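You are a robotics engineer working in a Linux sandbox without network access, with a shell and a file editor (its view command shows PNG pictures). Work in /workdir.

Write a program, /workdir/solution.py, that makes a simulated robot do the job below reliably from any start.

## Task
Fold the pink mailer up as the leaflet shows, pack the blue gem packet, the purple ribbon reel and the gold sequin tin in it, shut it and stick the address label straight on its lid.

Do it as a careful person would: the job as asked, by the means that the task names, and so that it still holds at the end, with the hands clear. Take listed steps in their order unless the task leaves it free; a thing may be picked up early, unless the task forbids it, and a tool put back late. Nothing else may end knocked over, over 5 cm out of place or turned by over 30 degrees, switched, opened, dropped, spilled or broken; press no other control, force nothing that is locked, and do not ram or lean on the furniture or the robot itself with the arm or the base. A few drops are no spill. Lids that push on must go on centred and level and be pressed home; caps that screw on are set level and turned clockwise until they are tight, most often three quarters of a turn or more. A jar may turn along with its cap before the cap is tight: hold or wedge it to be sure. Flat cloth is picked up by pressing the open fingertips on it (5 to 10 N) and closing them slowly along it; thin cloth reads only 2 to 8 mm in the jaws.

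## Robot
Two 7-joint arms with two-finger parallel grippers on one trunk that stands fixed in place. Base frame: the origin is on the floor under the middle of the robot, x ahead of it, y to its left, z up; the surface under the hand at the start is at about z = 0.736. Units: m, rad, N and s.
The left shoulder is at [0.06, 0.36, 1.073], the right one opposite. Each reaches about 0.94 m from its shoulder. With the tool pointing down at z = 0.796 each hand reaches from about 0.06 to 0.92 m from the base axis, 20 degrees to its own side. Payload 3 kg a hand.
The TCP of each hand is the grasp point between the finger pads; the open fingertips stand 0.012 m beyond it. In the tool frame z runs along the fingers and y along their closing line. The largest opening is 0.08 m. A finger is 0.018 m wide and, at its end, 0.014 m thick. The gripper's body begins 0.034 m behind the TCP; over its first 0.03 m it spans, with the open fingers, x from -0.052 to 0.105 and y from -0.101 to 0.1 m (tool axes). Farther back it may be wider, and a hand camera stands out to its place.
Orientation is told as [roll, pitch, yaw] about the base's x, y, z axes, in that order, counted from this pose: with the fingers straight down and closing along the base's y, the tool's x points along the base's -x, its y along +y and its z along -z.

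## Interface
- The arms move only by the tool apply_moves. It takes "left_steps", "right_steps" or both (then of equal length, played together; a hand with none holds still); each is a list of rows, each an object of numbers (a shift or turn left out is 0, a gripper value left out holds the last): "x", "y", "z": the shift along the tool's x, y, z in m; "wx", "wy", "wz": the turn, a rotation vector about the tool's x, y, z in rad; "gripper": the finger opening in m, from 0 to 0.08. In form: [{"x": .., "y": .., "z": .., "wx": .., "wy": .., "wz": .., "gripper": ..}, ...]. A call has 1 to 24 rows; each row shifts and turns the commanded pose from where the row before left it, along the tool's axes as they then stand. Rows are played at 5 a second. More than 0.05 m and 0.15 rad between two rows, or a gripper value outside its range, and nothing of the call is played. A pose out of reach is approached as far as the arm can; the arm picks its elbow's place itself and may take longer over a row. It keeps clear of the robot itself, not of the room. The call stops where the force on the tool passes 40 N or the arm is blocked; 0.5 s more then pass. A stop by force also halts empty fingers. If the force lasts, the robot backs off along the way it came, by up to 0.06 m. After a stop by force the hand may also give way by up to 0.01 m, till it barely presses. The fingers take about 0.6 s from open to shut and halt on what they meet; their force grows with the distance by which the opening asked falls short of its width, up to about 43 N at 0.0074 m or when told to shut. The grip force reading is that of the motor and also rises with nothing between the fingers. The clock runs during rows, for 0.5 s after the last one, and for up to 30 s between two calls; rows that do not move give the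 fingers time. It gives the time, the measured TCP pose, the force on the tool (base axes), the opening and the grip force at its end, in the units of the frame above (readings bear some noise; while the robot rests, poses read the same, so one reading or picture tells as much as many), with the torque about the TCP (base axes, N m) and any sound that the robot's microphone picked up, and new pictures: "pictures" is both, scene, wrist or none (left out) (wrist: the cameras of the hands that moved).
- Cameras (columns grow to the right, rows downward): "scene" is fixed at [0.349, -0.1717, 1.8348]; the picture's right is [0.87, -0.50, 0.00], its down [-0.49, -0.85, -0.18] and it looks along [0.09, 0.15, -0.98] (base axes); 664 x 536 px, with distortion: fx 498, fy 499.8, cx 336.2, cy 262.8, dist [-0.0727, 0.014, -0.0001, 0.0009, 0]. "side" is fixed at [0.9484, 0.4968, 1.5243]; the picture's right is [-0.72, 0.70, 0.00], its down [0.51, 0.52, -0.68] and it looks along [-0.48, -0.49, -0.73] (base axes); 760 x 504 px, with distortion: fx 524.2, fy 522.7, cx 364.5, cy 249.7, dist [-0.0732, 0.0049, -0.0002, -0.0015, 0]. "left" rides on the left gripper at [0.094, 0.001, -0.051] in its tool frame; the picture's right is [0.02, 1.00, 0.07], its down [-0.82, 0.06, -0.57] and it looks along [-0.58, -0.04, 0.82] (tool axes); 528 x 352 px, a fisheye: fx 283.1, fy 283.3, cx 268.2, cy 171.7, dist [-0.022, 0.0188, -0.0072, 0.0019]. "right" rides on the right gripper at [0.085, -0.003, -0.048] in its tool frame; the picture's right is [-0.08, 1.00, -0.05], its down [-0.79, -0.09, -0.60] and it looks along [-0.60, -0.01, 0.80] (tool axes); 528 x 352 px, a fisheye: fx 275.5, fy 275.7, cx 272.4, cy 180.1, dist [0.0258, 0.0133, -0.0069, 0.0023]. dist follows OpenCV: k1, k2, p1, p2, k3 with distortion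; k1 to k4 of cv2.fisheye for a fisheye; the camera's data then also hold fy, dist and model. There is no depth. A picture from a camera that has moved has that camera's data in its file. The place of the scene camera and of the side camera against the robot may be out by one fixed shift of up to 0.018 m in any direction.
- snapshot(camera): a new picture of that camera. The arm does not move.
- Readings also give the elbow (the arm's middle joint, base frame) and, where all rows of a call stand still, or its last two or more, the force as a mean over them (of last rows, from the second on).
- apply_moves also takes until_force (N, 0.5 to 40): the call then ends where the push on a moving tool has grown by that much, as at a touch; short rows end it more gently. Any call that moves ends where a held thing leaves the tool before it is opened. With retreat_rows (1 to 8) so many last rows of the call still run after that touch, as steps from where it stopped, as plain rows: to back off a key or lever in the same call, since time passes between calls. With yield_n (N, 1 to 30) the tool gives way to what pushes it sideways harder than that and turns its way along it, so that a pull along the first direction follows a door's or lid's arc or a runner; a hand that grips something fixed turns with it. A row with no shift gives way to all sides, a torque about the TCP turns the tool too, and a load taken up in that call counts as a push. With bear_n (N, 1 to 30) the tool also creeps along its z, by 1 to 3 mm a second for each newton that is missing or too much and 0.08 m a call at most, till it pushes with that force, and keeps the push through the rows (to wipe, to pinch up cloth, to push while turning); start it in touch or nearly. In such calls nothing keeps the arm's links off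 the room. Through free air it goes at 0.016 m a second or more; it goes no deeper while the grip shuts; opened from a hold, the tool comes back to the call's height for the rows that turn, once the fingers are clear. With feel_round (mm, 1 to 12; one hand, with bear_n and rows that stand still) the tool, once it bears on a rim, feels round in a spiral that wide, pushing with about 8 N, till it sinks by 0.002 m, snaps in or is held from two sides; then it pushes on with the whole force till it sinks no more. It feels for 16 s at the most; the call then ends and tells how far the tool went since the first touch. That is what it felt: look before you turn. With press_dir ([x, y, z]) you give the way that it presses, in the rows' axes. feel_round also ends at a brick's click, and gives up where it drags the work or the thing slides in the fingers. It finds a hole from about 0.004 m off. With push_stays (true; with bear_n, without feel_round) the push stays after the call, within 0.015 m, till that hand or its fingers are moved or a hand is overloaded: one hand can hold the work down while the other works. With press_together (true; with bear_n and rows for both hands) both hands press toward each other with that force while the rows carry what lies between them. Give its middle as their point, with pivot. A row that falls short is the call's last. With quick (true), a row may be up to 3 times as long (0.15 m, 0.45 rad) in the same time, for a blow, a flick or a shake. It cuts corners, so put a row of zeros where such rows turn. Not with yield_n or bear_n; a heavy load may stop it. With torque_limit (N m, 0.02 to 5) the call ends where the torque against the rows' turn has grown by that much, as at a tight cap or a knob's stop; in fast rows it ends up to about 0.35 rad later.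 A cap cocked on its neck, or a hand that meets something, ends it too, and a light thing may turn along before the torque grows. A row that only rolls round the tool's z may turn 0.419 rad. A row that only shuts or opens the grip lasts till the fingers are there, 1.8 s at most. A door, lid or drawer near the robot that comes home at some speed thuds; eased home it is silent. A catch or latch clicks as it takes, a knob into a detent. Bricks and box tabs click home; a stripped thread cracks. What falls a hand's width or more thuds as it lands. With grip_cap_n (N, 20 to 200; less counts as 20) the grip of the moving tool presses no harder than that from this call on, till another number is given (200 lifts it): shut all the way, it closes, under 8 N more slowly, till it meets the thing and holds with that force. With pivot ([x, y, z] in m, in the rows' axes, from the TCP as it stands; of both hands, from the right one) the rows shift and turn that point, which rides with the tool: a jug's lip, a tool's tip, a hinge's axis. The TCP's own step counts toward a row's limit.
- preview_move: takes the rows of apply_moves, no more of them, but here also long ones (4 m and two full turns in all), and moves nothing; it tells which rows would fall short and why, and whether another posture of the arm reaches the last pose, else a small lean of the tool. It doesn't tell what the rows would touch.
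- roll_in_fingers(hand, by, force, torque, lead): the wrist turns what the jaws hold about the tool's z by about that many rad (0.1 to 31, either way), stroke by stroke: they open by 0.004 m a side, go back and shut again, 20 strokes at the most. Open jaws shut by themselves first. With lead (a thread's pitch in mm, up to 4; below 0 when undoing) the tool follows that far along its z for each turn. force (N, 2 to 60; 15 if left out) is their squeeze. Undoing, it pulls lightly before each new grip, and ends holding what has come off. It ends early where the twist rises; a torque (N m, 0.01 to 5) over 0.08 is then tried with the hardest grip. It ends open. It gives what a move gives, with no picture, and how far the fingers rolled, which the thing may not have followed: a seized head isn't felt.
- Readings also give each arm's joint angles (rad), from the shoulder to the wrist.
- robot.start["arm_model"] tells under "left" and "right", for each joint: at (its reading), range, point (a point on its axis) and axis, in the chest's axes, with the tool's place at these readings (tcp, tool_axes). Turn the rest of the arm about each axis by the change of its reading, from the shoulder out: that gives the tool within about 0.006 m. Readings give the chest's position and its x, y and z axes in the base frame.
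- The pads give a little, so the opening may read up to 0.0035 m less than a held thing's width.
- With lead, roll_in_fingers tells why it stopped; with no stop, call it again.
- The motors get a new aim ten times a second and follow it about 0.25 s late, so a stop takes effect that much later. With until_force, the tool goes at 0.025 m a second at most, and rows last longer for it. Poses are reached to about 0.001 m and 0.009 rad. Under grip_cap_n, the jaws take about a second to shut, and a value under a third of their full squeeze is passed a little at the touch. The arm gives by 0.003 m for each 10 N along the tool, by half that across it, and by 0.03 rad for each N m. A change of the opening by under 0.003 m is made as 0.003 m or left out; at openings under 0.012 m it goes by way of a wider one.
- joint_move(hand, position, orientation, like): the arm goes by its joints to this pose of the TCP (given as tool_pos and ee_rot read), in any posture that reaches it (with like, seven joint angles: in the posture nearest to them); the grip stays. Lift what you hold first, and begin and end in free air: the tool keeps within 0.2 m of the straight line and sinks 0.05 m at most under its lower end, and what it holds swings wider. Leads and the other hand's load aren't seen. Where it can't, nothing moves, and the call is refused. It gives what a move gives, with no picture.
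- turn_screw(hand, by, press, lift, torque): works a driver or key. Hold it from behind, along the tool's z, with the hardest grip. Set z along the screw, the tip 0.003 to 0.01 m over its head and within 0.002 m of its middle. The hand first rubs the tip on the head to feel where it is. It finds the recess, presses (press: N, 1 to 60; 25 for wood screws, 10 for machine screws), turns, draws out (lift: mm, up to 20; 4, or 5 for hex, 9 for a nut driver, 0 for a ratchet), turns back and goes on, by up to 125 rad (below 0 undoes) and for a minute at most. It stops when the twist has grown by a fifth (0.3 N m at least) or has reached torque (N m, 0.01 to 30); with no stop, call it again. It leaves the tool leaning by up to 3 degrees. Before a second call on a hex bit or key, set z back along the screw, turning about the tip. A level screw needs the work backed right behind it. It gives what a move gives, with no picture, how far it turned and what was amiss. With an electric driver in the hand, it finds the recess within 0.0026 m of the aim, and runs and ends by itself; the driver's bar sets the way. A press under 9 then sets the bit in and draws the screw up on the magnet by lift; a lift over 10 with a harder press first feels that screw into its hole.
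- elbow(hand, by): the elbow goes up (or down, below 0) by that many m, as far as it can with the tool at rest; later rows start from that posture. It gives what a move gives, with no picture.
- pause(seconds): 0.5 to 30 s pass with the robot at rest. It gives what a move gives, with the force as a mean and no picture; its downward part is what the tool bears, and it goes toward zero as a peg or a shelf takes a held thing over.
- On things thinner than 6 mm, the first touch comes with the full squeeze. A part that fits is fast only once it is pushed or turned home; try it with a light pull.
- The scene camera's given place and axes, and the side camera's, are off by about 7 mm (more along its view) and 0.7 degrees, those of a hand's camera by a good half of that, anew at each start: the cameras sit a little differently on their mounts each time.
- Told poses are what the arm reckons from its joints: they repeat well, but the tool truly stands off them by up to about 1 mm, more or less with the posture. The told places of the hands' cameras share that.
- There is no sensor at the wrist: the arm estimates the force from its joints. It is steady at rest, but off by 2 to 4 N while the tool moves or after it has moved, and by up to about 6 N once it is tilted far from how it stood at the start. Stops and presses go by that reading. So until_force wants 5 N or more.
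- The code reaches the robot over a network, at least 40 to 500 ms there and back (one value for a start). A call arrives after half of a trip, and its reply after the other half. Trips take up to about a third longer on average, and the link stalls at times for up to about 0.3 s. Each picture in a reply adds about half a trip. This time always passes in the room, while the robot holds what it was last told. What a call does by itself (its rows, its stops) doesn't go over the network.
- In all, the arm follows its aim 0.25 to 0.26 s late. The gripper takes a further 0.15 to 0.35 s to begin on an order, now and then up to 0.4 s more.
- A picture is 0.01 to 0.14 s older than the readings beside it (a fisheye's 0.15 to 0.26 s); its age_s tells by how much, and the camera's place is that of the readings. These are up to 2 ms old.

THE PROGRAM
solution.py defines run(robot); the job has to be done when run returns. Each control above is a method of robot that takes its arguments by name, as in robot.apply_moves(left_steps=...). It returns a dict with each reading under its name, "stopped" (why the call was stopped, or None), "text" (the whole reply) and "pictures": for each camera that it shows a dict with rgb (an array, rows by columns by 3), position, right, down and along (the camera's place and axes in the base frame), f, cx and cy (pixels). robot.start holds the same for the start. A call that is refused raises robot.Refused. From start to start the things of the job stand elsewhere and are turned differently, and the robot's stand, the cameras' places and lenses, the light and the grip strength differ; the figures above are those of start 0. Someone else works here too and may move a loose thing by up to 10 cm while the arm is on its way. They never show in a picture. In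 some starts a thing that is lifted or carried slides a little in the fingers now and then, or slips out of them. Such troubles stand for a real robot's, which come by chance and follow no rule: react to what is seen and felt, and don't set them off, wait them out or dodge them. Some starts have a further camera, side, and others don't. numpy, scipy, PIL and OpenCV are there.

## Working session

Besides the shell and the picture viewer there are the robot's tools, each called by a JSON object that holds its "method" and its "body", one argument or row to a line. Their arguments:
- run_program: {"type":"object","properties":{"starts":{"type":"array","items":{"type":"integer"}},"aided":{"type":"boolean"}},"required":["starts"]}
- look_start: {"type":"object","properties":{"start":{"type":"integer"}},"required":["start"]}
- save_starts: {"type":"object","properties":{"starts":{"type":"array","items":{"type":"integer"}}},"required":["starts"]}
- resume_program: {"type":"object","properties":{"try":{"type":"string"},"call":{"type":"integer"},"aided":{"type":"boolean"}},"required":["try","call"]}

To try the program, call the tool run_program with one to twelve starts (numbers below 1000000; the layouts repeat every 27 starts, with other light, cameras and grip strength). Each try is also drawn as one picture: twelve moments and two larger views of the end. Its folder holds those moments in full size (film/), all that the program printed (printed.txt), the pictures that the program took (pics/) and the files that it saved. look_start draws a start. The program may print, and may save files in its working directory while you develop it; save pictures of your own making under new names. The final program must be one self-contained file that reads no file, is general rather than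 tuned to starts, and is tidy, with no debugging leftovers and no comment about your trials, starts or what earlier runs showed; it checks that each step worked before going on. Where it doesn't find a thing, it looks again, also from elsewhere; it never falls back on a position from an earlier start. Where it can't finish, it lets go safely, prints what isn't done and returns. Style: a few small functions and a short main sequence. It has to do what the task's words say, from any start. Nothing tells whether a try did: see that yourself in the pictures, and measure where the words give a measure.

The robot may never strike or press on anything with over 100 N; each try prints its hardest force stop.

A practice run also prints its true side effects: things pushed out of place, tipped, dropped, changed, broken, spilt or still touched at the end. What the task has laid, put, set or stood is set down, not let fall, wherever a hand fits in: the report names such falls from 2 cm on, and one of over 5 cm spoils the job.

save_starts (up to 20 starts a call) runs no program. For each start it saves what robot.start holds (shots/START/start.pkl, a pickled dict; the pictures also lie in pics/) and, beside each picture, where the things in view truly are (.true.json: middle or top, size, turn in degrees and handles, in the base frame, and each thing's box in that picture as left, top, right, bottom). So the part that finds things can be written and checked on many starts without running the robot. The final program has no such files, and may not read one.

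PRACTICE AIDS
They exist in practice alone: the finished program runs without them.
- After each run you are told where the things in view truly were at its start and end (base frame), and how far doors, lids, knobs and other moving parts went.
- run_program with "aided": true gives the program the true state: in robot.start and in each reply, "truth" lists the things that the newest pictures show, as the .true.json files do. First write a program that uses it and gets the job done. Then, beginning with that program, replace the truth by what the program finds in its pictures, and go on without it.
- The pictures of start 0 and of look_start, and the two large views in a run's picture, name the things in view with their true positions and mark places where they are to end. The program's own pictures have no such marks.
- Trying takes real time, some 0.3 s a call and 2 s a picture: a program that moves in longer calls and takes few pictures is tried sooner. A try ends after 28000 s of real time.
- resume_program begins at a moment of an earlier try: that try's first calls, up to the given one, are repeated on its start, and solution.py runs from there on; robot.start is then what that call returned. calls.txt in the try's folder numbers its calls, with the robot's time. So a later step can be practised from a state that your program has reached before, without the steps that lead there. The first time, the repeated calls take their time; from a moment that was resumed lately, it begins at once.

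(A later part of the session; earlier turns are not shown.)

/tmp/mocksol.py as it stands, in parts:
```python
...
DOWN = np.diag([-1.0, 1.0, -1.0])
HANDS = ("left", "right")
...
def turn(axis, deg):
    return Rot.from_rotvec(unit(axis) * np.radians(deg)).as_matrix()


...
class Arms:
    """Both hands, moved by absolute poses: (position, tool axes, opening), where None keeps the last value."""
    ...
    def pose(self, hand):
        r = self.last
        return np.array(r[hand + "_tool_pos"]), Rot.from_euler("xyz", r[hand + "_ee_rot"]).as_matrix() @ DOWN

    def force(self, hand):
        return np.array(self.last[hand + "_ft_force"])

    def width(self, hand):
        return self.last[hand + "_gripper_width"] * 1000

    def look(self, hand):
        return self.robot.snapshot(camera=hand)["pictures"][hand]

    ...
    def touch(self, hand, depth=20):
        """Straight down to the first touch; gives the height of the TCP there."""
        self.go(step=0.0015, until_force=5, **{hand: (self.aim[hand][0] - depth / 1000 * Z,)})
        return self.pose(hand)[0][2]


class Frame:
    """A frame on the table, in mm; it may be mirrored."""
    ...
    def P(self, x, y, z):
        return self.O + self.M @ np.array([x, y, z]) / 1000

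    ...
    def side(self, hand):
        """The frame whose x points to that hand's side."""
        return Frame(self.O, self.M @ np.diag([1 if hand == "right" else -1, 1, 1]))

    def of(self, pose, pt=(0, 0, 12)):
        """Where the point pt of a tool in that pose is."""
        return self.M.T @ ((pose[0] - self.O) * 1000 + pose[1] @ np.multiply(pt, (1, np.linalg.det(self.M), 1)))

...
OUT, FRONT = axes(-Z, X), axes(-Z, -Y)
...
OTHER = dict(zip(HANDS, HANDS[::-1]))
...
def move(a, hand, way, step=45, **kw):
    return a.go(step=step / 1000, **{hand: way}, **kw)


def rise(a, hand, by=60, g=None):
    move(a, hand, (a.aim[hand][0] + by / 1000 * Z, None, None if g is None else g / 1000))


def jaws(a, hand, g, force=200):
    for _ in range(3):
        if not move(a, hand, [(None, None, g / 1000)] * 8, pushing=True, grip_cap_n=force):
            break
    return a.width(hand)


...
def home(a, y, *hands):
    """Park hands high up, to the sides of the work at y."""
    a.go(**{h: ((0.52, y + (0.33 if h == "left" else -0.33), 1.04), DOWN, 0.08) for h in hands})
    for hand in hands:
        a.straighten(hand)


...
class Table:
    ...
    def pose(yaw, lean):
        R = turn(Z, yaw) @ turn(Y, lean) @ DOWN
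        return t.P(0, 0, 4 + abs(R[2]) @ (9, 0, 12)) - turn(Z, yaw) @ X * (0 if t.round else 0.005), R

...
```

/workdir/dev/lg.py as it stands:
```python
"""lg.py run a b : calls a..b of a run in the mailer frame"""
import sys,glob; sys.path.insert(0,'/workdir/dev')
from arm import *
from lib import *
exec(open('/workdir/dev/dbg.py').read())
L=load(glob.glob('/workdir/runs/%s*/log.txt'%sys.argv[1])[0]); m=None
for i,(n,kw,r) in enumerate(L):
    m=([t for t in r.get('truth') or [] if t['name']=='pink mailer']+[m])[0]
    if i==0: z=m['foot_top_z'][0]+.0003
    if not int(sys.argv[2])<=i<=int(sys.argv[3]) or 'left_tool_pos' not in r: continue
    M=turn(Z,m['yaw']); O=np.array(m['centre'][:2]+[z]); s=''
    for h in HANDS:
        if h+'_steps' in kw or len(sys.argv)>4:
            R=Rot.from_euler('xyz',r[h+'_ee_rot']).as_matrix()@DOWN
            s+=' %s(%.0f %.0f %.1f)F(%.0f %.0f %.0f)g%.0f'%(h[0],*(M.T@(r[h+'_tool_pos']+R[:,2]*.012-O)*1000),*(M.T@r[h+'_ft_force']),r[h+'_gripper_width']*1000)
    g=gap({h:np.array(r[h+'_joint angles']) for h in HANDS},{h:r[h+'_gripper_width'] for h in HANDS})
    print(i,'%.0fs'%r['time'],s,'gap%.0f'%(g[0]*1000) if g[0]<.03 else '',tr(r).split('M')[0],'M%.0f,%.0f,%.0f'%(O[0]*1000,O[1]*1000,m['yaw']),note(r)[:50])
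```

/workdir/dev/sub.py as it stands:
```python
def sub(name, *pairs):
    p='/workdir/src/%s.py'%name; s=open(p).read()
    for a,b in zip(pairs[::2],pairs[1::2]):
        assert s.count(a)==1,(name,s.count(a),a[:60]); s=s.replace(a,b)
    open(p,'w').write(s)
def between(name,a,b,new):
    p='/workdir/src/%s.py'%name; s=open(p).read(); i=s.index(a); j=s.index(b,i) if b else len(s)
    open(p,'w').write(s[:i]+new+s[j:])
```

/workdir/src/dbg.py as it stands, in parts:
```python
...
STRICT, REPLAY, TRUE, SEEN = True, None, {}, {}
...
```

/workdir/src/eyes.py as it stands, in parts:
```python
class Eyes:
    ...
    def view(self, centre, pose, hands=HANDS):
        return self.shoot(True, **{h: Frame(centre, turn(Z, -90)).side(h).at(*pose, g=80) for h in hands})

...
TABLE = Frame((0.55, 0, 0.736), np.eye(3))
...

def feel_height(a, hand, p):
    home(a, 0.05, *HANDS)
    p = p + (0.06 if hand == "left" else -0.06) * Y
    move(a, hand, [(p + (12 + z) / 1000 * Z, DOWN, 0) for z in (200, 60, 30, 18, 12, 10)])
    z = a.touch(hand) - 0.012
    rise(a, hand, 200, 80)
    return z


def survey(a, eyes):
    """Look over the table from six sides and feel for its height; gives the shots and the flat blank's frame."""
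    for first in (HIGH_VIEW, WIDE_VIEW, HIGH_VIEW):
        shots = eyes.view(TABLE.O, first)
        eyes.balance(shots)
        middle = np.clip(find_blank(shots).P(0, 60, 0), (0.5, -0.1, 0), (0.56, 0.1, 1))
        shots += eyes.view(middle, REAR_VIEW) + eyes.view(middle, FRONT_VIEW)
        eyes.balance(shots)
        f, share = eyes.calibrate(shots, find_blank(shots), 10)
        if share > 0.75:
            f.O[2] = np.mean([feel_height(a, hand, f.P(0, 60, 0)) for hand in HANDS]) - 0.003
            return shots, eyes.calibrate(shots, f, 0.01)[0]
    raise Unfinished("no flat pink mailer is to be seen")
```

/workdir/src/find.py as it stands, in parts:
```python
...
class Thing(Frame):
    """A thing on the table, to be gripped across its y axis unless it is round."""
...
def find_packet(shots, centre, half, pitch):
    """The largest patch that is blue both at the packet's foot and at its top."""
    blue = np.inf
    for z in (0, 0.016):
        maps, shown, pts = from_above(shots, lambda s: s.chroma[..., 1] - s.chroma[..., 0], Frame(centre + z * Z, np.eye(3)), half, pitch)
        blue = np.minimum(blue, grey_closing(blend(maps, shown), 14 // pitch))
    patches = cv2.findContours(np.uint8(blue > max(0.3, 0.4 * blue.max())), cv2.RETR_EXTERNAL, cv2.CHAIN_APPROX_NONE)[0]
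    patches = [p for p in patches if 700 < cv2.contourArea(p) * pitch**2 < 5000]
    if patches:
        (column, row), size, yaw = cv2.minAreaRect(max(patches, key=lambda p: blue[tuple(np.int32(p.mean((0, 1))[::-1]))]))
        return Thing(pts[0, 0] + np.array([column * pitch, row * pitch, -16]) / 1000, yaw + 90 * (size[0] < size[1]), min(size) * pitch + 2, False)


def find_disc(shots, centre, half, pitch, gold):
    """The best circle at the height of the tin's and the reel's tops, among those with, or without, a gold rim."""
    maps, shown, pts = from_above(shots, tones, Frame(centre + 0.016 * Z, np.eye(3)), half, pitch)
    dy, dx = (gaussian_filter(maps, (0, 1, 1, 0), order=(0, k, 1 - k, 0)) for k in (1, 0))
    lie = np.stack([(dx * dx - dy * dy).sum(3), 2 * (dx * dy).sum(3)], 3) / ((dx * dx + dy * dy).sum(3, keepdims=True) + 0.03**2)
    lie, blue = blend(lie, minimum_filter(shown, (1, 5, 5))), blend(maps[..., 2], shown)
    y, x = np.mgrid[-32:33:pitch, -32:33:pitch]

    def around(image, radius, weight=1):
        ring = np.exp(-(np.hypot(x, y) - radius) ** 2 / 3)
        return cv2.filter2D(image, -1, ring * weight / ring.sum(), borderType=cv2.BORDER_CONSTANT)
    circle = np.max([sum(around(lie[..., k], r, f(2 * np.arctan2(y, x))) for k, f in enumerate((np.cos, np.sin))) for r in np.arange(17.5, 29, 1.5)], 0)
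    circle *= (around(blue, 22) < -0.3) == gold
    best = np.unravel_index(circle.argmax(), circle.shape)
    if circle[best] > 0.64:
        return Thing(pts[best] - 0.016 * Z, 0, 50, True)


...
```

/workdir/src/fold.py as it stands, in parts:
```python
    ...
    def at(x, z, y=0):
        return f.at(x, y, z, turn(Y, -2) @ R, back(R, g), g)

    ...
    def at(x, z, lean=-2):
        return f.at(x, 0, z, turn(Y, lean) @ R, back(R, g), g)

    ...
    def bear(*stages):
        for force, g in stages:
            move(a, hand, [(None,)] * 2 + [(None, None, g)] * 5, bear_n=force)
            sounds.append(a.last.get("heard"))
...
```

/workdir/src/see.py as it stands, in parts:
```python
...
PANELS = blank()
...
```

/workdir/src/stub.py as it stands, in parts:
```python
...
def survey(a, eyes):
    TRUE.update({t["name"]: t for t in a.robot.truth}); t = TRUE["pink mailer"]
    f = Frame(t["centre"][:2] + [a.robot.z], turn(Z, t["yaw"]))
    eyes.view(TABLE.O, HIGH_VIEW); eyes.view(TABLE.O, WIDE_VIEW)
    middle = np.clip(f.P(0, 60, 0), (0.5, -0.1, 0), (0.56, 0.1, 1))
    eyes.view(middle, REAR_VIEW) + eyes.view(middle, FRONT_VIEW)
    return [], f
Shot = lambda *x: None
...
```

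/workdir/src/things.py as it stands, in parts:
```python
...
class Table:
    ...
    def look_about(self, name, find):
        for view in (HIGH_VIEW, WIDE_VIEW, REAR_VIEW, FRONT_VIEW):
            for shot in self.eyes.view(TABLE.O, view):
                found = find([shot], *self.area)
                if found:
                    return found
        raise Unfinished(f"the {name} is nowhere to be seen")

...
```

```bash
cd /workdir && python3 - <<'E'
import sys; sys.path.insert(0,'dev')
from sub import *
between('find','    patches = cv2.findContours','def find_disc','''    for patch in cv2.findContours(np.uint8(blue > 0.22), cv2.RETR_EXTERNAL, cv2.CHAIN_APPROX_NONE)[0]:
        (column, row), size, yaw = cv2.minAreaRect(patch)
        if 32 < min(size) * pitch < 58 < max(size) * pitch < 92 and blue[round(row), round(column)] > 0.3:
            return Thing(pts[0, 0] + np.array([column * pitch, row * pitch, -16]) / 1000, yaw + 90 * (size[0] < size[1]), min(size) * pitch, False)


''')
sub('find','The largest patch that is blue both at the packet\'s foot and at its top.','A patch of the packet\'s size that is blue both at its foot and at its top.')
between('eyes','def feel_height','def survey','''def feel_height(a, hand, f):
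    """Touch the panel of the blank that is nearest to the middle of the table."""
    p = min((f.P(*np.mean(PANELS[name][3], 0), 12) for name in ("base", "lid", "left inner", "right inner")), key=lambda p: np.linalg.norm(p - TABLE.O))
    home(a, p[1], *HANDS)
    move(a, hand, [(p + z / 1000 * Z, DOWN, 0) for z in (200, 60, 30, 18, 12, 10)])
    z = a.touch(hand) - 0.012
    rise(a, hand, 200, 80)
    return z


''')
sub('eyes','feel_height(a, hand, f.P(0, 60, 0))','feel_height(a, hand, f)')
sub('things','''            for shot in self.eyes.view(TABLE.O, view):
''','''            shots = self.eyes.view(TABLE.O, view)
            home(self.eyes.a, 0.05, *HANDS)
            for shot in shots:
''')
sub('stub','''    return [], f''','''    for h in HANDS: feel_height(a, h, f)
    return [], f''')
E
grep -n "def between" -A6 dev/sub.py; sed -n 22,36p src/find.py; python3 dev/lg.py 079_start23 270 303 | cut -c1-170
```

```text
6:def between(name,a,b,new):
7-    p='/workdir/src/%s.py'%name; s=open(p).read(); i=s.index(a); j=s.index(b,i) if b else len(s)
8-    open(p,'w').write(s[:i]+new+s[j:])
        self.width, self.round = width, round


def find_packet(shots, centre, half, pitch):
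    """A patch of the packet's size that is blue both at its foot and at its top."""
    blue = np.inf
    for z in (0, 0.016):
        maps, shown, pts = from_above(shots, lambda s: s.chroma[..., 1] - s.chroma[..., 0], Frame(centre + z * Z, np.eye(3)), half, pitch)
        blue = np.minimum(blue, grey_closing(blend(maps, shown), 14 // pitch))
    for patch in cv2.findContours(np.uint8(blue > 0.22), cv2.RETR_EXTERNAL, cv2.CHAIN_APPROX_NONE)[0]:
        (column, row), size, yaw = cv2.minAreaRect(patch)
        if 32 < min(size) * pitch < 58 < max(size) * pitch < 92 and blue[round(row), round(column)] > 0.3:
            return Thing(pts[0, 0] + np.array([column * pitch, row * pitch, -16]) / 1000, yaw + 90 * (size[0] < size[1]), min(size) * pitch, False)


270 736s  r(83 -18 26.3)F(-4 0 2)g17 gap29 lfe=91 rfe=90 lbe=96 rbe=90 Lo=1 Ro=90 Ri=127  M546,91,-92 stopped in row 7 (right hand): the held thing left
271 739s  r(82 -18 26.3)F(-3 0 2)g17 gap29 lfe=91 rfe=90 lbe=96 rbe=90 Lo=1 Ro=90 Ri=127  M546,90,-92 
272 740s  r(82 -18 26.5)F(-4 1 1)g17 gap29 lfe=91 rfe=90 lbe=96 rbe=90 Lo=1 Ro=90 Ri=127  M546,90,-92 
273 743s  r(84 -18 25.9)F(-2 -1 1)g12  lfe=91 rfe=90 lbe=95 rbe=90 Lo=1 Ro=90 Ri=123  M546,90,-92 
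274 746s  r(84 -17 21.4)F(3 -2 8)g12 gap30 lfe=91 rfe=90 lbe=95 rbe=90 Lo=1 Ro=90 Ri=122  M546,90,-92 
275 747s  r(85 -17 21.2)F(-1 0 0)g9 gap30 lfe=91 rfe=90 lbe=96 rbe=90 Lo=1 Ro=90 Ri=122  M546,90,-92 stopped in row 2 (right hand): the held thing left
276 750s  r(85 -17 21.0)F(9 -11 26)g9  lfe=91 rfe=90 lbe=96 rbe=90 Lo=1 Ro=90 Ri=120  M546,90,-92 
277 752s  r(85 -17 21.0)F(4 -5 8)g9 gap30 lfe=91 rfe=90 lbe=96 rbe=90 Lo=1 Ro=90 Ri=120  M546,90,-92 
278 755s  r(85 -17 21.0)F(4 -4 8)g9 gap30 lfe=91 rfe=90 lbe=96 rbe=90 Lo=1 Ro=90 Ri=120  M546,90,-92 
279 756s  l(-129 19 57.9)F(-1 0 -1)g79 gap30 lfe=91 rfe=90 lbe=89 rbe=90 Lo=1 Ro=90 Ri=120  M548,91,-93 
280 758s  r(86 -17 20.8)F(5 -7 25)g9 gap29 lfe=91 rfe=90 lbe=89 rbe=90 Lo=1 Ro=90 Ri=119  M549,91,-93 
281 761s  r(84 -17 19.8)F(3 -7 27)g13 gap28 lfe=91 rfe=90 lbe=89 rbe=90 Lo=0 Ro=90 Ri=108  M549,91,-93 
282 763s  r(84 -16 19.8)F(3 -6 24)g13 gap28 lfe=91 rfe=90 lbe=89 rbe=90 Lo=0 Ro=90 Ri=107  M549,91,-93 
283 766s  r(85 -17 20.1)F(-1 1 8)g13 gap28 lfe=91 rfe=90 lbe=89 rbe=90 Lo=0 Ro=90 Ri=109  M549,91,-93 
284 769s  r(85 -17 20.2)F(1 -2 10)g9 gap28 lfe=91 rfe=90 lbe=89 rbe=90 Ro=90 Ri=112  M549,91,-93 
285 771s  r(85 -17 20.2)F(4 -5 25)g9 gap29 lfe=91 rfe=90 lbe=89 rbe=90 Ro=90 Ri=112  M549,91,-93 
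286 773s  r(83 -16 20.6)F(1 0 3)g14 gap29 lfe=91 rfe=90 lbe=89 rbe=90 Ro=90 Ri=113  M549,89,-93 stopped in row 4 (right hand): the force on the to
287 776s  r(85 -17 20.1)F(-1 -1 24)g13 gap26 lfe=91 rfe=90 lbe=89 rbe=90 Ro=90 Ri=110  M551,94,-93 
288 778s  r(86 -17 20.4)F(-2 2 9)g13 gap27 lfe=91 rfe=90 lbe=89 rbe=90 Ro=90 Ri=112  M551,94,-93 
289 781s  r(85 -16 20.3)F(-0 0 10)g9 gap27 lfe=91 rfe=90 lbe=89 rbe=90 Ro=90 Ri=114  M550,92,-93 
290 784s  r(85 -16 20.3)F(4 -4 25)g9 gap28 lfe=91 rfe=90 lbe=89 rbe=90 Ro=90 Ri=115  M550,93,-93 
291 786s  r(84 -16 20.0)F(2 -3 24)g13 gap27 lfe=91 rfe=90 lbe=89 rbe=90 Ro=90 Ri=107  M550,93,-93 
292 788s  r(84 -17 19.9)F(3 -3 24)g13 gap27 lfe=91 rfe=90 lbe=89 rbe=90 Ro=90 Ri=107  M551,93,-93 
293 791s  r(85 -16 20.0)F(-1 1 9)g13 gap27 lfe=91 rfe=90 lbe=89 rbe=90 Ro=90 Ri=108  M550,93,-93 
294 794s  r(86 -16 20.3)F(-0 1 9)g9 gap27 lfe=91 rfe=90 lbe=89 rbe=90 Ro=90 Ri=111  M550,93,-93 
295 796s  r(85 -16 20.3)F(5 -5 25)g9 gap27 lfe=91 rfe=90 lbe=89 rbe=90 Ro=90 Ri=112  M550,93,-93 
296 799s  r(85 -17 20.0)F(2 -3 24)g13 gap26 lfe=91 rfe=91 lbe=89 rbe=91 Ro=90 Ri=110  M551,93,-93 
297 801s  r(84 -17 20.0)F(4 -5 27)g13 gap26 lfe=91 rfe=91 lbe=89 rbe=91 Ro=90 Ri=109  M551,93,-93 
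298 804s  r(84 -16 20.2)F(-1 1 10)g13 gap27 lfe=91 rfe=90 lbe=89 rbe=90 Ro=90 Ri=108  M550,92,-93 
299 807s  r(85 -17 20.2)F(-1 -2 9)g9 gap28 lfe=91 rfe=90 lbe=89 rbe=90 Ro=90 Ri=111  M550,93,-93 
300 809s  r(85 -16 20.1)F(4 -6 26)g9 gap27 lfe=91 rfe=90 lbe=89 rbe=90 Ro=90 Ri=110  M550,93,-93 
301 811s  r(84 -16 19.0)F(3 -5 26)g13 gap27 lfe=91 rfe=90 lbe=89 rbe=90 Ro=90 Ri=101  M550,93,-93 
302 814s  r(84 -16 18.4)F(2 -4 24)g13 gap27 lfe=91 rfe=90 lbe=89 rbe=90 Ro=90 Ri=96  M550,93,-93 heard: click
303 818s  r(84 -17 18.5)F(-0 0 1)g40 gap26 lfe=91 rfe=89 lbe=89 rbe=89 Ro=90 Ri=95  M550,93,-93 
```

```bash
cd /workdir && cat > dev/lk.py <<'E'
"""lk.py run hand a b : lock details"""
import sys,glob,json,numpy as np
from scipy.spatial.transform import Rotation as Rot
h=sys.argv[2]; s=1 if h=='right' else -1
for i,l in enumerate(open(glob.glob('/workdir/runs/%s*/log.txt'%sys.argv[1])[0])):
    n,kw,r=json.loads(l); T={t['name']:t for t in r.get('truth') or []}
    if 'pink mailer' in T: m=T['pink mailer']
    if i==0: z=m['foot_top_z'][0]
    if not int(sys.argv[3])<=i<=int(sys.argv[4]) or h+'_steps' not in kw: continue
    M=Rot.from_euler('z',m['yaw'],degrees=True).as_matrix()*(s,1,1); R=Rot.from_euler('xyz',r[h+'_ee_rot']).as_matrix()@np.diag([-1,1,-1])
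    print(i,'b%-2s'%kw.get('bear_n',''),'x%.1f z%.1f'%tuple((M.T@(r[h+'_tool_pos']+R[:,2]*.012-(m['centre'][:2]+[z]))*1000)[::2]),'F%.0f,%.0f,%.0f'%tuple(M.T@r[h+'_ft_force']),'g%.1f'%(r[h+'_gripper_width']*1000),'tilt%.1f,%.1f'%tuple(np.degrees(M.T@R[:,2])[:2]),
      *['%s%.1f'%(k[0],T[q]['now']) for k in('outer wall','wall top','inner wall') for q in['pink mailer %s %s'%(h,k)] if q in T],*['%s%.1f'%(k[0].upper(),T[q]['now']) for k in('front wall','back wall') for q in['pink mailer '+k] if q in T],r.get('heard') or '')
E
python3 dev/lk.py 077 right 255 272; python3 dev/lk.py 079_start23 left 362 379
```

```text
255 b   x79.7 z26.6 F0,0,1 g18.9 tilt-0.1,0.2 o90.4 w30.8 i131.7 
256 b   x80.1 z26.4 F-8,1,-1 g18.0 tilt-0.3,0.3 o90.4 w32.9 i131.0 
257 b   x83.0 z26.0 F-3,-1,-1 g12.8 tilt-0.2,-0.0 o90.5 w46.4 i125.9 
258 b   x83.6 z20.8 F3,-3,10 g12.1 tilt-0.1,-0.2 o90.4 w52.3 i123.0 
259 b15 x83.3 z20.5 F4,-5,16 g12.2 tilt-0.1,0.3 o90.4 w53.9 i121.1 
260 b25 x83.3 z19.6 F4,-7,25 g12.9 tilt0.0,0.5 o89.9 w64.9 i110.2 
261 b9  x83.8 z19.7 F2,-1,9 g11.9 tilt-0.1,0.4 o89.9 w65.2 i111.1 
262 b   x85.4 z19.5 F5,-1,10 g9.2 tilt0.2,0.3 o90.3 w66.0 i113.9 
264 b25 x84.5 z19.6 F4,-6,25 g9.2 tilt0.1,0.4 o90.3 w66.0 i113.9 
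265 b25 x83.3 z18.9 F3,-6,26 g13.4 tilt-0.6,0.6 o90.5 w69.4 i106.4 
266 b25 x83.4 z18.9 F2,-5,24 g13.4 tilt-0.5,0.6 o90.5 w69.4 i106.4 
267 b9  x84.0 z19.0 F-1,1,10 g13.3 tilt-0.1,0.5 o90.3 w69.1 i107.7 
268 b   x84.3 z19.2 F2,-1,9 g9.2 tilt0.0,0.4 o90.0 w69.1 i110.9 
269 b25 x85.1 z19.1 F4,-3,25 g9.4 tilt-0.3,0.5 o90.0 w69.6 i110.5 
270 b25 x84.1 z18.2 F2,-5,24 g13.3 tilt-0.6,0.6 o90.4 w77.7 i101.5 
271 b25 x84.0 z17.6 F3,-5,24 g13.3 tilt-0.6,0.6 o90.4 w84.5 i95.9 click
272 b   x82.9 z18.0 F-1,-0,-0 g40.3 tilt-0.6,0.5 o89.6 w82.7 i96.6 
362 b15 x83.9 z21.5 F7,-3,14 g11.9 tilt0.0,0.4 o90.4 w53.7 i121.9 
363 b25 x83.4 z20.9 F7,-6,26 g12.4 tilt0.2,0.6 o90.4 w59.1 i116.2 
364 b9  x83.6 z20.9 F6,-2,10 g12.2 tilt0.2,0.5 o90.3 w59.3 i116.3 
365 b   x84.8 z20.8 F7,1,8 g8.9 tilt0.0,0.4 o90.4 w60.2 i119.4 
367 b25 x85.1 z20.6 F3,-7,24 g8.9 tilt0.1,0.4 o90.4 w61.0 i118.6 
368 b25 x83.9 z19.9 F1,-7,27 g13.5 tilt-0.5,0.6 o90.4 w69.6 i105.9 
369 b25 x83.9 z19.9 F0,-6,25 g13.8 tilt-0.5,0.6 o90.4 w69.6 i105.9 
370 b9  x84.6 z20.0 F1,1,7 g13.2 tilt0.1,0.4 o89.8 w69.8 i107.3 
371 b   x85.2 z20.0 F-1,1,8 g9.2 tilt-0.0,0.3 o90.0 w69.4 i110.6 
372 b25 x85.1 z20.0 F1,-5,25 g9.2 tilt0.1,0.4 o90.0 w69.9 i110.1 
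373 b25 x85.0 z19.9 F-0,-5,25 g13.2 tilt-0.3,0.7 o89.8 w70.2 i108.6 
374 b25 x85.1 z20.2 F0,-6,25 g13.2 tilt-0.3,0.7 o89.9 w70.2 i108.5 
375 b9  x85.3 z20.3 F-1,2,9 g13.2 tilt-0.1,0.5 o89.9 w69.6 i108.9 
376 b   x85.6 z20.3 F-1,-2,9 g9.2 tilt-0.1,0.3 o90.0 w69.7 i110.4 
377 b25 x85.5 z20.2 F3,-6,25 g9.2 tilt-0.1,0.5 o90.1 w69.9 i110.1 
378 b25 x84.4 z17.6 F-1,-5,25 g13.2 tilt-0.2,0.5 o90.2 w89.9 i90.1 click
379 b25 x84.3 z17.6 F0,-7,26 g13.2 tilt-0.2,0.6 o90.3 w90.2 i90.1 
```

```bash
cd /workdir && cat > src/e3.py <<'E'


def show(a, hand, s, tag):
    T = {t["name"]: t for t in a.last.get("truth") or []}
    print(tag, 'x%.1f z%.1f' % tuple(s.of(a.pose(hand))[::2]), 'F%.0f,%.0f' % tuple((s.M.T @ a.force(hand))[::2]), 'g%.1f' % a.width(hand),
          *['%.1f' % T[q]['now'] for k in ('outer wall', 'wall top', 'inner wall') for q in ['pink mailer %s %s' % (hand, k)] if q in T], a.last.get("heard") or "")


def run(robot):
    a = Arms(robot); hand = "right"
    a.look("scene"); t = TRUE["pink mailer"]; a.look(hand)
    s = Frame(t["centre"][:2] + [t["foot_top_z"][0]], turn(Z, t["yaw"])).side(hand)
    jaws(a, hand, 14, 20); show(a, hand, s, "open")
    for f in (15, 22):
        move(a, hand, [(None,)] * 6, bear_n=f); show(a, hand, s, "b")
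    rise(a, OTHER[hand], 30)
    for i in range(12):
        p, R = a.aim[hand]
        T = turn(s.M @ Y * np.linalg.det(s.M), -0.6); c = p - 0.034 * R[:, 2]
        move(a, hand, [(c + T @ (p - c), T @ R)] + [(None,)] * 4, bear_n=22); show(a, hand, s, i)
        if s.of(a.pose(hand))[2] < 18: break
E
./mk e3
```

```text
(no output)
```

{"method": "resume_program", "body": {
  "try": "079_start23",
  "call": 273,
  "aided": true
}}

```text
start 23: the program ran to its end; ended at 778 s after 18 calls; force stops 1, the hardest at 40 N; side effects: kit box right inner is still touched; kit box right roll is still touched; picture: runs/080_start23/film.png
truly, at the start (base frame, m): pink mailer middle [0.573, 0.062, 0.749], turned -37.0 degrees; blue gem packet middle [0.681, 0.338, 0.755], turned -20.0 degrees; pink mailer inside top [0.575, 0.065, 0.75], turned -37.0 degrees; purple ribbon reel middle [0.501, -0.261, 0.755], turned 35.0 degrees; gold sequin tin middle [0.543, 0.379, 0.755], turned 124.0 degrees; address label middle [0.724, -0.194, 0.823], turned -112.0 degrees; pink mailer right front ear middle [0.611, -0.067, 0.749], turned to -0.0 degrees (shut 90.0, open 0.0); pink mailer left lid wing middle [0.591, 0.252, 0.749], turned to 0.0 degrees (shut 90.0, open 0.0); pink mailer front wall middle [0.524, -0.003, 0.749], turned to 0.0 degrees (shut 90.0, open 0.0); pink mailer left back ear middle [0.535, 0.191, 0.749], turned to 0.0 degrees (shut 90.0, open 0.0); pink mailer right outer wall middle [0.668, -0.009, 0.749], turned to -0.0 degrees (shut 90.0, open 0.0); pink mailer right wall top middle [0.695, -0.029, 0.749], turned to -0.0 degrees (shut 90.0, open 0.0); pink mailer right inner wall middle [0.722, -0.049, 0.749], turned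 to -0.0 degrees (shut 90.0, open 0.0); pink mailer left inner wall middle [0.424, 0.174, 0.749], turned to -0.0 degrees (shut 90.0, open 0.0); pink mailer left wall top middle [0.451, 0.154, 0.749], turned to -0.0 degrees (shut 90.0, open 0.0); label feeder middle [0.768, -0.212, 0.785], turned -112.0 degrees
truly, at the end (base frame, m): pink mailer middle [0.549, 0.09, 0.749], turned -93.0 degrees; blue gem packet middle [0.726, 0.366, 0.755], turned 0.0 degrees; pink mailer inside top [0.553, 0.09, 0.75], turned -93.0 degrees; purple ribbon reel middle [0.501, -0.261, 0.755], turned 35.0 degrees; gold sequin tin middle [0.541, 0.426, 0.755], turned 124.0 degrees; address label middle [0.724, -0.194, 0.823], turned -112.0 degrees; pink mailer right front ear middle [0.512, 0.007, 0.78], turned to 91.5 degrees (shut 90.0, open 0.0); pink mailer right outer wall middle [0.544, 0.002, 0.779], turned to 90.6 degrees (shut 90.0, open 0.0); pink mailer right inner wall middle [0.544, 0.01, 0.782], turned to 107.7 degrees (shut 90.0, open 0.0); pink mailer right wall top middle [0.544, 0.006, 0.811], turned to 69.3 degrees (shut 90.0, open 0.0); pink mailer right back ear middle [0.578, 0.004, 0.781], turned to 91.1 degrees (shut 90.0, open 0.0); pink mailer left back ear middle [0.587, 0.173, 0.781], turned to 89.2 degrees (shut 90.0, open 0.0); pink mailer left outer wall middle [0.555, 0.209, 0.749], turned to 0.3 degrees (shut 90.0, open 0.0); pink mailer left wall top middle [0.557, 0.242, 0.749], turned to 0.3 degrees (shut 90.0, open 0.0); pink mailer left lid wing middle [0.624, 0.185, 0.858], turned to 0.2 degrees (shut 90.0, open 0.0); pink mailer left front ear middle [0.521, 0.176, 0.78], turned to 90.9 degrees (shut 90.0, open 0.0)
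truly, parts that move: pink mailer right front ear turns from 90 (shut) to 0 (open) degrees: -0 at the start, -50.4 to 154.3 on the way, 91.5 at the end; pink mailer left lid wing turns from 90 (shut) to 0 (open) degrees: 0 at the start, 0 to 0.2 on the way, 0.2 at the end; pink mailer front wall turns from 90 (shut) to 0 (open) degrees: 0 at the start, 0 to 152.5 on the way, 82.9 at the end; pink mailer left back ear turns from 90 (shut) to 0 (open) degrees: 0 at the start, 0 to 149.2 on the way, 89.2 at the end; pink mailer right outer wall turns from 90 (shut) to 0 (open) degrees: -0 at the start, -0.4 to 90.6 on the way, 90.6 at the end; pink mailer right wall top turns from 90 (shut) to 0 (open) degrees: -0 at the start, -0 to 69.4 on the way, 69.3 at the end; pink mailer right inner wall turns from 90 (shut) to 0 (open) degrees: -0 at the start, -0 to 137.3 on the way, 107.7 at the end; pink mailer left inner wall turns from 90 (shut) to 0 (open) degrees: -0 at the start, -0 to -0 on the way, -0 at the end
open x82.9 z26.4 F-4,0 g13.8 90.4 47.5 124.4 
b x83.1 z22.0 F1,15 g14.3 90.4 49.4 123.1 
b x82.9 z21.7 F3,24 g14.6 90.3 52.5 120.0 
0 x82.9 z21.3 F3,23 g14.6 90.1 56.2 116.8 
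[!8 left tool] 1 x83.8 z21.7 F0,1 g13.5 90.2 55.7 118.5 
2 x82.8 z21.4 F3,23 g13.8 90.4 58.7 115.2 
3 x82.8 z21.2 F3,23 g14.0 90.5 61.3 112.9 
4 x83.1 z21.1 F2,22 g13.8 90.5 62.8 112.0 
5 x83.4 z20.9 F2,22 g13.5 90.5 64.1 111.5 
6 x83.7 z20.5 F1,22 g13.2 90.5 66.2 109.9 
7 x84.1 z20.2 F1,22 g13.2 90.5 68.7 108.3 
8 x84.2 z20.1 F2,22 g13.2 90.5 69.3 107.7 
9 x84.8 z20.2 F0,21 g13.5 90.5 69.4 107.7 
10 x85.0 z20.2 F1,22 g13.8 90.6 69.3 107.7 
11 x85.2 z20.2 F-0,22 g14.0 90.6 69.3 107.7
```

```bash
cd /workdir && python3 - <<'E'
import sys; sys.path.insert(0,'dev')
from sub import *
between('e3','    jaws(a, hand, 14, 20)',None,'''    def bear(force, g=None, tilt=0):
        p, R = a.aim[hand]
        T = turn(np.cross(s.M @ X, Z), tilt); c = p - 0.034 * R[:, 2]
        move(a, hand, [(c + T @ (p - c), T @ R, g)] + [(None,)] * 6, bear_n=force); show(a, hand, s, "b%d t%.1f" % (force, tilt))
    move(a, hand, s.at(90, -12, 18, FRONT, (0, -5.5, 12), 11)[:1][:0] + (a.aim[hand][0] - .006 * Z,), 1, pushing=True)
    bear(12)
    rise(a, OTHER[hand], 30)
    bear(7)
    jaws(a, hand, 0, 20); show(a, hand, s, "squeeze")
    bear(12)
    bear(12, 0.013)
    for tilt in (1.5, .5, .5, .5, .5, .5):
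        bear(9, tilt=tilt)
        bear(22)
        if s.of(a.pose(hand))[2] < 18: break
        bear(9)
''')
E
./mk e3
```

```text
(no output)
```

{"method": "resume_program", "body": {
  "try": "079_start23",
  "call": 273,
  "aided": true
}}

```text
start 23: the program ran to its end; ended at 796 s after 23 calls; force stops 0; side effects: kit box right roll is still touched; picture: runs/081_start23/film.png
truly, at the start (base frame, m): pink mailer middle [0.573, 0.062, 0.749], turned -37.0 degrees; blue gem packet middle [0.681, 0.338, 0.755], turned -20.0 degrees; pink mailer inside top [0.575, 0.065, 0.75], turned -37.0 degrees; purple ribbon reel middle [0.501, -0.261, 0.755], turned 35.0 degrees; gold sequin tin middle [0.543, 0.379, 0.755], turned 124.0 degrees; address label middle [0.724, -0.194, 0.823], turned -112.0 degrees; pink mailer right front ear middle [0.611, -0.067, 0.749], turned to -0.0 degrees (shut 90.0, open 0.0); pink mailer left lid wing middle [0.591, 0.252, 0.749], turned to 0.0 degrees (shut 90.0, open 0.0); pink mailer front wall middle [0.524, -0.003, 0.749], turned to 0.0 degrees (shut 90.0, open 0.0); pink mailer left back ear middle [0.535, 0.191, 0.749], turned to 0.0 degrees (shut 90.0, open 0.0); pink mailer right outer wall middle [0.668, -0.009, 0.749], turned to -0.0 degrees (shut 90.0, open 0.0); pink mailer right wall top middle [0.695, -0.029, 0.749], turned to -0.0 degrees (shut 90.0, open 0.0); pink mailer right inner wall middle [0.722, -0.049, 0.749], turned to -0.0 degrees (shut 90.0, open 0.0); pink mailer left inner wall middle [0.424, 0.174, 0.749], turned to -0.0 degrees (shut 90.0, open 0.0); pink mailer left wall top middle [0.451, 0.154, 0.749], turned to -0.0 degrees (shut 90.0, open 0.0); label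 feeder middle [0.768, -0.212, 0.785], turned -112.0 degrees
truly, at the end (base frame, m): pink mailer middle [0.548, 0.091, 0.749], turned -93.0 degrees; blue gem packet middle [0.726, 0.366, 0.755], turned 0.0 degrees; pink mailer inside top [0.552, 0.091, 0.75], turned -93.0 degrees; purple ribbon reel middle [0.501, -0.261, 0.755], turned 35.0 degrees; gold sequin tin middle [0.541, 0.426, 0.755], turned 124.0 degrees; address label middle [0.724, -0.194, 0.823], turned -112.0 degrees; pink mailer right front ear middle [0.514, 0.008, 0.778], turned to 89.9 degrees (shut 90.0, open 0.0); pink mailer right outer wall middle [0.543, 0.003, 0.78], turned to 90.4 degrees (shut 90.0, open 0.0); pink mailer right inner wall middle [0.544, 0.01, 0.78], turned to 86.9 degrees (shut 90.0, open 0.0); pink mailer right wall top middle [0.543, 0.007, 0.81], turned to 93.5 degrees (shut 90.0, open 0.0); pink mailer left back ear middle [0.582, 0.175, 0.779], turned to 89.2 degrees (shut 90.0, open 0.0); pink mailer left lid wing middle [0.61, 0.188, 0.86], turned to 0.2 degrees (shut 90.0, open 0.0); pink mailer left outer wall middle [0.554, 0.21, 0.749], turned to 0.3 degrees (shut 90.0, open 0.0); pink mailer left wall top middle [0.555, 0.244, 0.749], turned to 0.3 degrees (shut 90.0, open 0.0); pink mailer left front ear middle [0.522, 0.177, 0.778], turned to 90.9 degrees (shut 90.0, open 0.0); pink mailer left inner wall middle [0.557, 0.277, 0.75], turned to -0.0 degrees (shut 90.0, open 0.0)
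truly, parts that move: pink mailer right front ear turns from 90 (shut) to 0 (open) degrees: -0 at the start, -0 to 90.8 on the way, 89.9 at the end; pink mailer left lid wing turns from 90 (shut) to 0 (open) degrees: 0 at the start, 0 to 0.2 on the way, 0.2 at the end; pink mailer front wall turns from 90 (shut) to 0 (open) degrees: 0 at the start, 0 to 0 on the way, 0 at the end; pink mailer left back ear turns from 90 (shut) to 0 (open) degrees: 0 at the start, 0 to 95.6 on the way, 89.2 at the end; pink mailer right outer wall turns from 90 (shut) to 0 (open) degrees: -0 at the start, -0 to 90.5 on the way, 90.4 at the end; pink mailer right wall top turns from 90 (shut) to 0 (open) degrees: -0 at the start, -0 to 93.5 on the way, 93.5 at the end; pink mailer right inner wall turns from 90 (shut) to 0 (open) degrees: -0 at the start, -0 to 123.3 on the way, 86.9 at the end; pink mailer left inner wall turns from 90 (shut) to 0 (open) degrees: -0 at the start, -0 to -0 on the way, -0 at the end
[!3 left tool] b12 t0.0 x83.4 z21.4 F3,12 g11.3 90.4 56.1 120.3 
b7 t0.0 x82.9 z21.4 F1,7 g11.1 90.3 57.9 119.0 
squeeze x83.0 z21.2 F0,8 g8.9 90.4 59.5 120.0 
b12 t0.0 x82.9 z21.2 F1,13 g8.9 90.4 60.0 119.5 
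b12 t0.0 x82.6 z20.9 F1,12 g13.2 90.4 62.3 114.5 
b9 t1.5 x84.1 z21.0 F-0,9 g13.2 90.2 62.7 115.9 
b22 t0.0 x83.3 z20.6 F1,22 g13.2 90.5 66.2 111.7 
b9 t0.0 x83.8 z20.8 F-1,8 g13.2 90.0 65.3 113.4 
b9 t0.5 x84.2 z20.7 F0,10 g13.2 90.1 65.6 113.6 
b22 t0.0 x83.8 z20.3 F1,20 g13.2 90.2 69.5 109.2 
b9 t0.0 x84.1 z20.6 F-0,9 g13.2 90.1 68.1 110.9 
b9 t0.5 x84.7 z20.5 F-2,9 g13.2 90.0 68.1 111.2 
b22 t0.0 x83.7 z20.1 F-1,22 g13.0 90.2 72.9 106.2 
b9 t0.0 x84.6 z20.2 F-2,10 g13.2 89.9 72.0 107.2 
b9 t0.5 x85.3 z20.3 F-0,10 g13.2 89.9 72.0 108.0 
[!20 heard: click] b22 t0.0 x84.3 z19.4 F1,22 g13.0 90.2 79.7 99.5 click
b9 t0.0 x85.1 z19.3 F-0,10 g13.0 89.7 81.0 99.0 
b9 t0.5 x85.3 z19.2 F-1,9 g13.0 90.0 81.2 99.2 
b22 t0.0 x84.1 z17.7 F-0,22 g13.0 90.4 93.5 86.9
```

```bash
cd /workdir && python3 - <<'E'
import sys; sys.path.insert(0,'dev')
from sub import *
between('e3','    def bear(force',None,'''    def bear(force, g=None, tilt=0, out=0):
        p, R = a.aim[hand]
        T = turn(np.cross(s.M @ X, Z), tilt); c = p - 0.034 * R[:, 2]
        move(a, hand, [(c + T @ (p - c) + s.M @ X * out / 1000, T @ R, g)] + [(None,)] * 6, bear_n=force); show(a, hand, s, "b%d t%.1f" % (force, tilt))
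    move(a, hand, (a.aim[hand][0] - .006 * Z,), 1, pushing=True)
    bear(12)
    rise(a, OTHER[hand], 30)
    bear(7)
    jaws(a, hand, 0, 20); show(a, hand, s, "squeeze")
    bear(12)
    bear(12, 0.013)
    for tilt in (2.2, .4, .4, .4, .4):
        bear(9, tilt=tilt)
        bear(24, out=1.5)
        bear(24)
        if s.of(a.pose(hand))[2] < 18: break
        bear(9, out=-1.5)
''')
E
./mk e3
```

```text
(no output)
```

{"method": "resume_program", "body": {
  "try": "079_start23",
  "call": 273,
  "aided": true
}}

```text
start 23: the program ran to its end; ended at 809 s after 29 calls; force stops 0; side effects: kit box right side is still touched; kit box right inner is still touched; kit box right roll is still touched; picture: runs/082_start23/film.png
truly, at the start (base frame, m): pink mailer middle [0.573, 0.062, 0.749], turned -37.0 degrees; blue gem packet middle [0.681, 0.338, 0.755], turned -20.0 degrees; pink mailer inside top [0.575, 0.065, 0.75], turned -37.0 degrees; purple ribbon reel middle [0.501, -0.261, 0.755], turned 35.0 degrees; gold sequin tin middle [0.543, 0.379, 0.755], turned 124.0 degrees; address label middle [0.724, -0.194, 0.823], turned -112.0 degrees; pink mailer right front ear middle [0.611, -0.067, 0.749], turned to -0.0 degrees (shut 90.0, open 0.0); pink mailer left lid wing middle [0.591, 0.252, 0.749], turned to 0.0 degrees (shut 90.0, open 0.0); pink mailer front wall middle [0.524, -0.003, 0.749], turned to 0.0 degrees (shut 90.0, open 0.0); pink mailer left back ear middle [0.535, 0.191, 0.749], turned to 0.0 degrees (shut 90.0, open 0.0); pink mailer right outer wall middle [0.668, -0.009, 0.749], turned to -0.0 degrees (shut 90.0, open 0.0); pink mailer right wall top middle [0.695, -0.029, 0.749], turned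 to -0.0 degrees (shut 90.0, open 0.0); pink mailer right inner wall middle [0.722, -0.049, 0.749], turned to -0.0 degrees (shut 90.0, open 0.0); pink mailer left inner wall middle [0.424, 0.174, 0.749], turned to -0.0 degrees (shut 90.0, open 0.0); pink mailer left wall top middle [0.451, 0.154, 0.749], turned to -0.0 degrees (shut 90.0, open 0.0); label feeder middle [0.768, -0.212, 0.785], turned -112.0 degrees
truly, at the end (base frame, m): pink mailer middle [0.547, 0.088, 0.749], turned -93.0 degrees; blue gem packet middle [0.726, 0.366, 0.755], turned 0.0 degrees; pink mailer inside top [0.551, 0.088, 0.75], turned -93.0 degrees; purple ribbon reel middle [0.501, -0.261, 0.755], turned 35.0 degrees; gold sequin tin middle [0.541, 0.426, 0.755], turned 124.0 degrees; address label middle [0.724, -0.194, 0.823], turned -112.0 degrees; pink mailer right front ear middle [0.511, 0.005, 0.78], turned to 89.5 degrees (shut 90.0, open 0.0); pink mailer right inner wall middle [0.543, 0.008, 0.782], turned to 106.6 degrees (shut 90.0, open 0.0); pink mailer right outer wall middle [0.543, 0.0, 0.779], turned to 89.8 degrees (shut 90.0, open 0.0); pink mailer right wall top middle [0.543, 0.003, 0.811], turned to 70.4 degrees (shut 90.0, open 0.0); pink mailer left back ear middle [0.585, 0.172, 0.781], turned to 89.2 degrees (shut 90.0, open 0.0); pink mailer left outer wall middle [0.553, 0.207, 0.749], turned to 0.2 degrees (shut 90.0, open 0.0); pink mailer left wall top middle [0.555, 0.241, 0.749], turned to 0.3 degrees (shut 90.0, open 0.0); pink mailer left lid wing middle [0.622, 0.184, 0.858], turned to 0.2 degrees (shut 90.0, open 0.0); pink mailer left front ear middle [0.519, 0.174, 0.78], turned to 90.9 degrees (shut 90.0, open 0.0); pink mailer left inner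 wall middle [0.556, 0.274, 0.749], turned to -0.1 degrees (shut 90.0, open 0.0)
truly, parts that move: pink mailer right front ear turns from 90 (shut) to 0 (open) degrees: -0 at the start, -0 to 90.8 on the way, 89.5 at the end; pink mailer left lid wing turns from 90 (shut) to 0 (open) degrees: 0 at the start, 0 to 0.2 on the way, 0.2 at the end; pink mailer front wall turns from 90 (shut) to 0 (open) degrees: 0 at the start, 0 to 0 on the way, 0 at the end; pink mailer left back ear turns from 90 (shut) to 0 (open) degrees: 0 at the start, 0 to 95.7 on the way, 89.2 at the end; pink mailer right outer wall turns from 90 (shut) to 0 (open) degrees: -0 at the start, -0 to 90.5 on the way, 89.8 at the end; pink mailer right wall top turns from 90 (shut) to 0 (open) degrees: -0 at the start, -0 to 70.8 on the way, 70.4 at the end; pink mailer right inner wall turns from 90 (shut) to 0 (open) degrees: -0 at the start, -0 to 123.3 on the way, 106.6 at the end; pink mailer left inner wall turns from 90 (shut) to 0 (open) degrees: -0 at the start, -0.1 to -0 on the way, -0.1 at the end
[!4 left tool] b12 t0.0 x84.6 z21.6 F-1,-0 g8.9 90.5 57.6 121.8 
b7 t0.0 x84.3 z21.5 F1,7 g8.9 90.4 58.8 120.8 
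squeeze x84.1 z21.6 F1,6 g8.9 90.4 59.4 120.1 
b12 t0.0 x84.0 z21.6 F1,13 g8.9 90.4 59.9 119.7 
b12 t0.0 x83.1 z21.2 F1,12 g13.2 90.5 58.2 116.9 
b9 t2.2 x85.4 z21.4 F-1,8 g13.2 90.3 59.5 118.1 
b24 t0.0 x85.1 z20.9 F-2,24 g13.2 90.0 63.4 114.2 
b24 t0.0 x85.0 z20.7 F-1,24 g13.2 89.9 66.0 111.8 
b9 t0.0 x85.1 z20.9 F-0,10 g13.2 90.0 65.3 112.6 
b9 t0.4 x85.3 z21.0 F-1,8 g13.2 90.0 65.3 112.8 
b24 t0.0 x85.1 z20.4 F-1,24 g13.0 90.0 69.4 108.8 
b24 t0.0 x85.2 z20.4 F-1,24 g13.0 89.9 69.9 108.3 
b9 t0.0 x85.5 z20.6 F-0,8 g13.2 89.8 69.2 109.1 
b9 t0.4 x85.6 z20.6 F1,10 g13.2 90.0 69.2 109.1 
b24 t0.0 x85.6 z20.4 F0,25 g13.0 89.8 70.1 108.4 
b24 t0.0 x85.6 z20.3 F-0,25 g13.0 89.7 70.3 108.0 
b9 t0.0 x85.8 z20.5 F-1,8 g13.2 89.7 69.3 107.1 
b9 t0.4 x86.1 z20.2 F-0,10 g13.2 89.7 70.0 106.7 
b24 t0.0 x86.2 z20.0 F-1,25 g13.2 89.6 70.8 105.9 
b24 t0.0 x86.1 z20.0 F-1,25 g13.2 89.6 70.7 106.0 
b9 t0.0 x86.1 z20.1 F0,10 g13.2 89.7 70.4 106.3 
b9 t0.4 x86.3 z20.1 F-1,9 g13.2 89.7 70.4 106.6 
b24 t0.0 x86.3 z20.0 F-2,23 g13.2 89.7 70.7 106.3 
b24 t0.0 x86.3 z20.0 F-1,23 g13.2 89.7 70.6 106.4 
b9 t0.0 x86.3 z20.1 F0,8 g13.2 89.8 70.4 106.6
```

```bash
cd /workdir; python3 - <<'E'
import sys; sys.path.insert(0,'dev')
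from sub import *
between('e3','    bear(7)',None,'''    for i in range(4):
        bear(7)
        jaws(a, hand, 0, 20); show(a, hand, s, "squeeze")
        bear(7, 0.0098)
        bear(7); print(a.last[hand + "_gripper_force"])
        bear(20)
        for k in range(2):
            move(a, hand, [(a.aim[hand][0] - s.M @ X * .0004 * j,) for j in range(1, 7)], bear_n=24); show(a, hand, s, "in")
        if s.of(a.pose(hand))[2] < 18: break
''')
E
./mk e3
```

```text
(no output)
```

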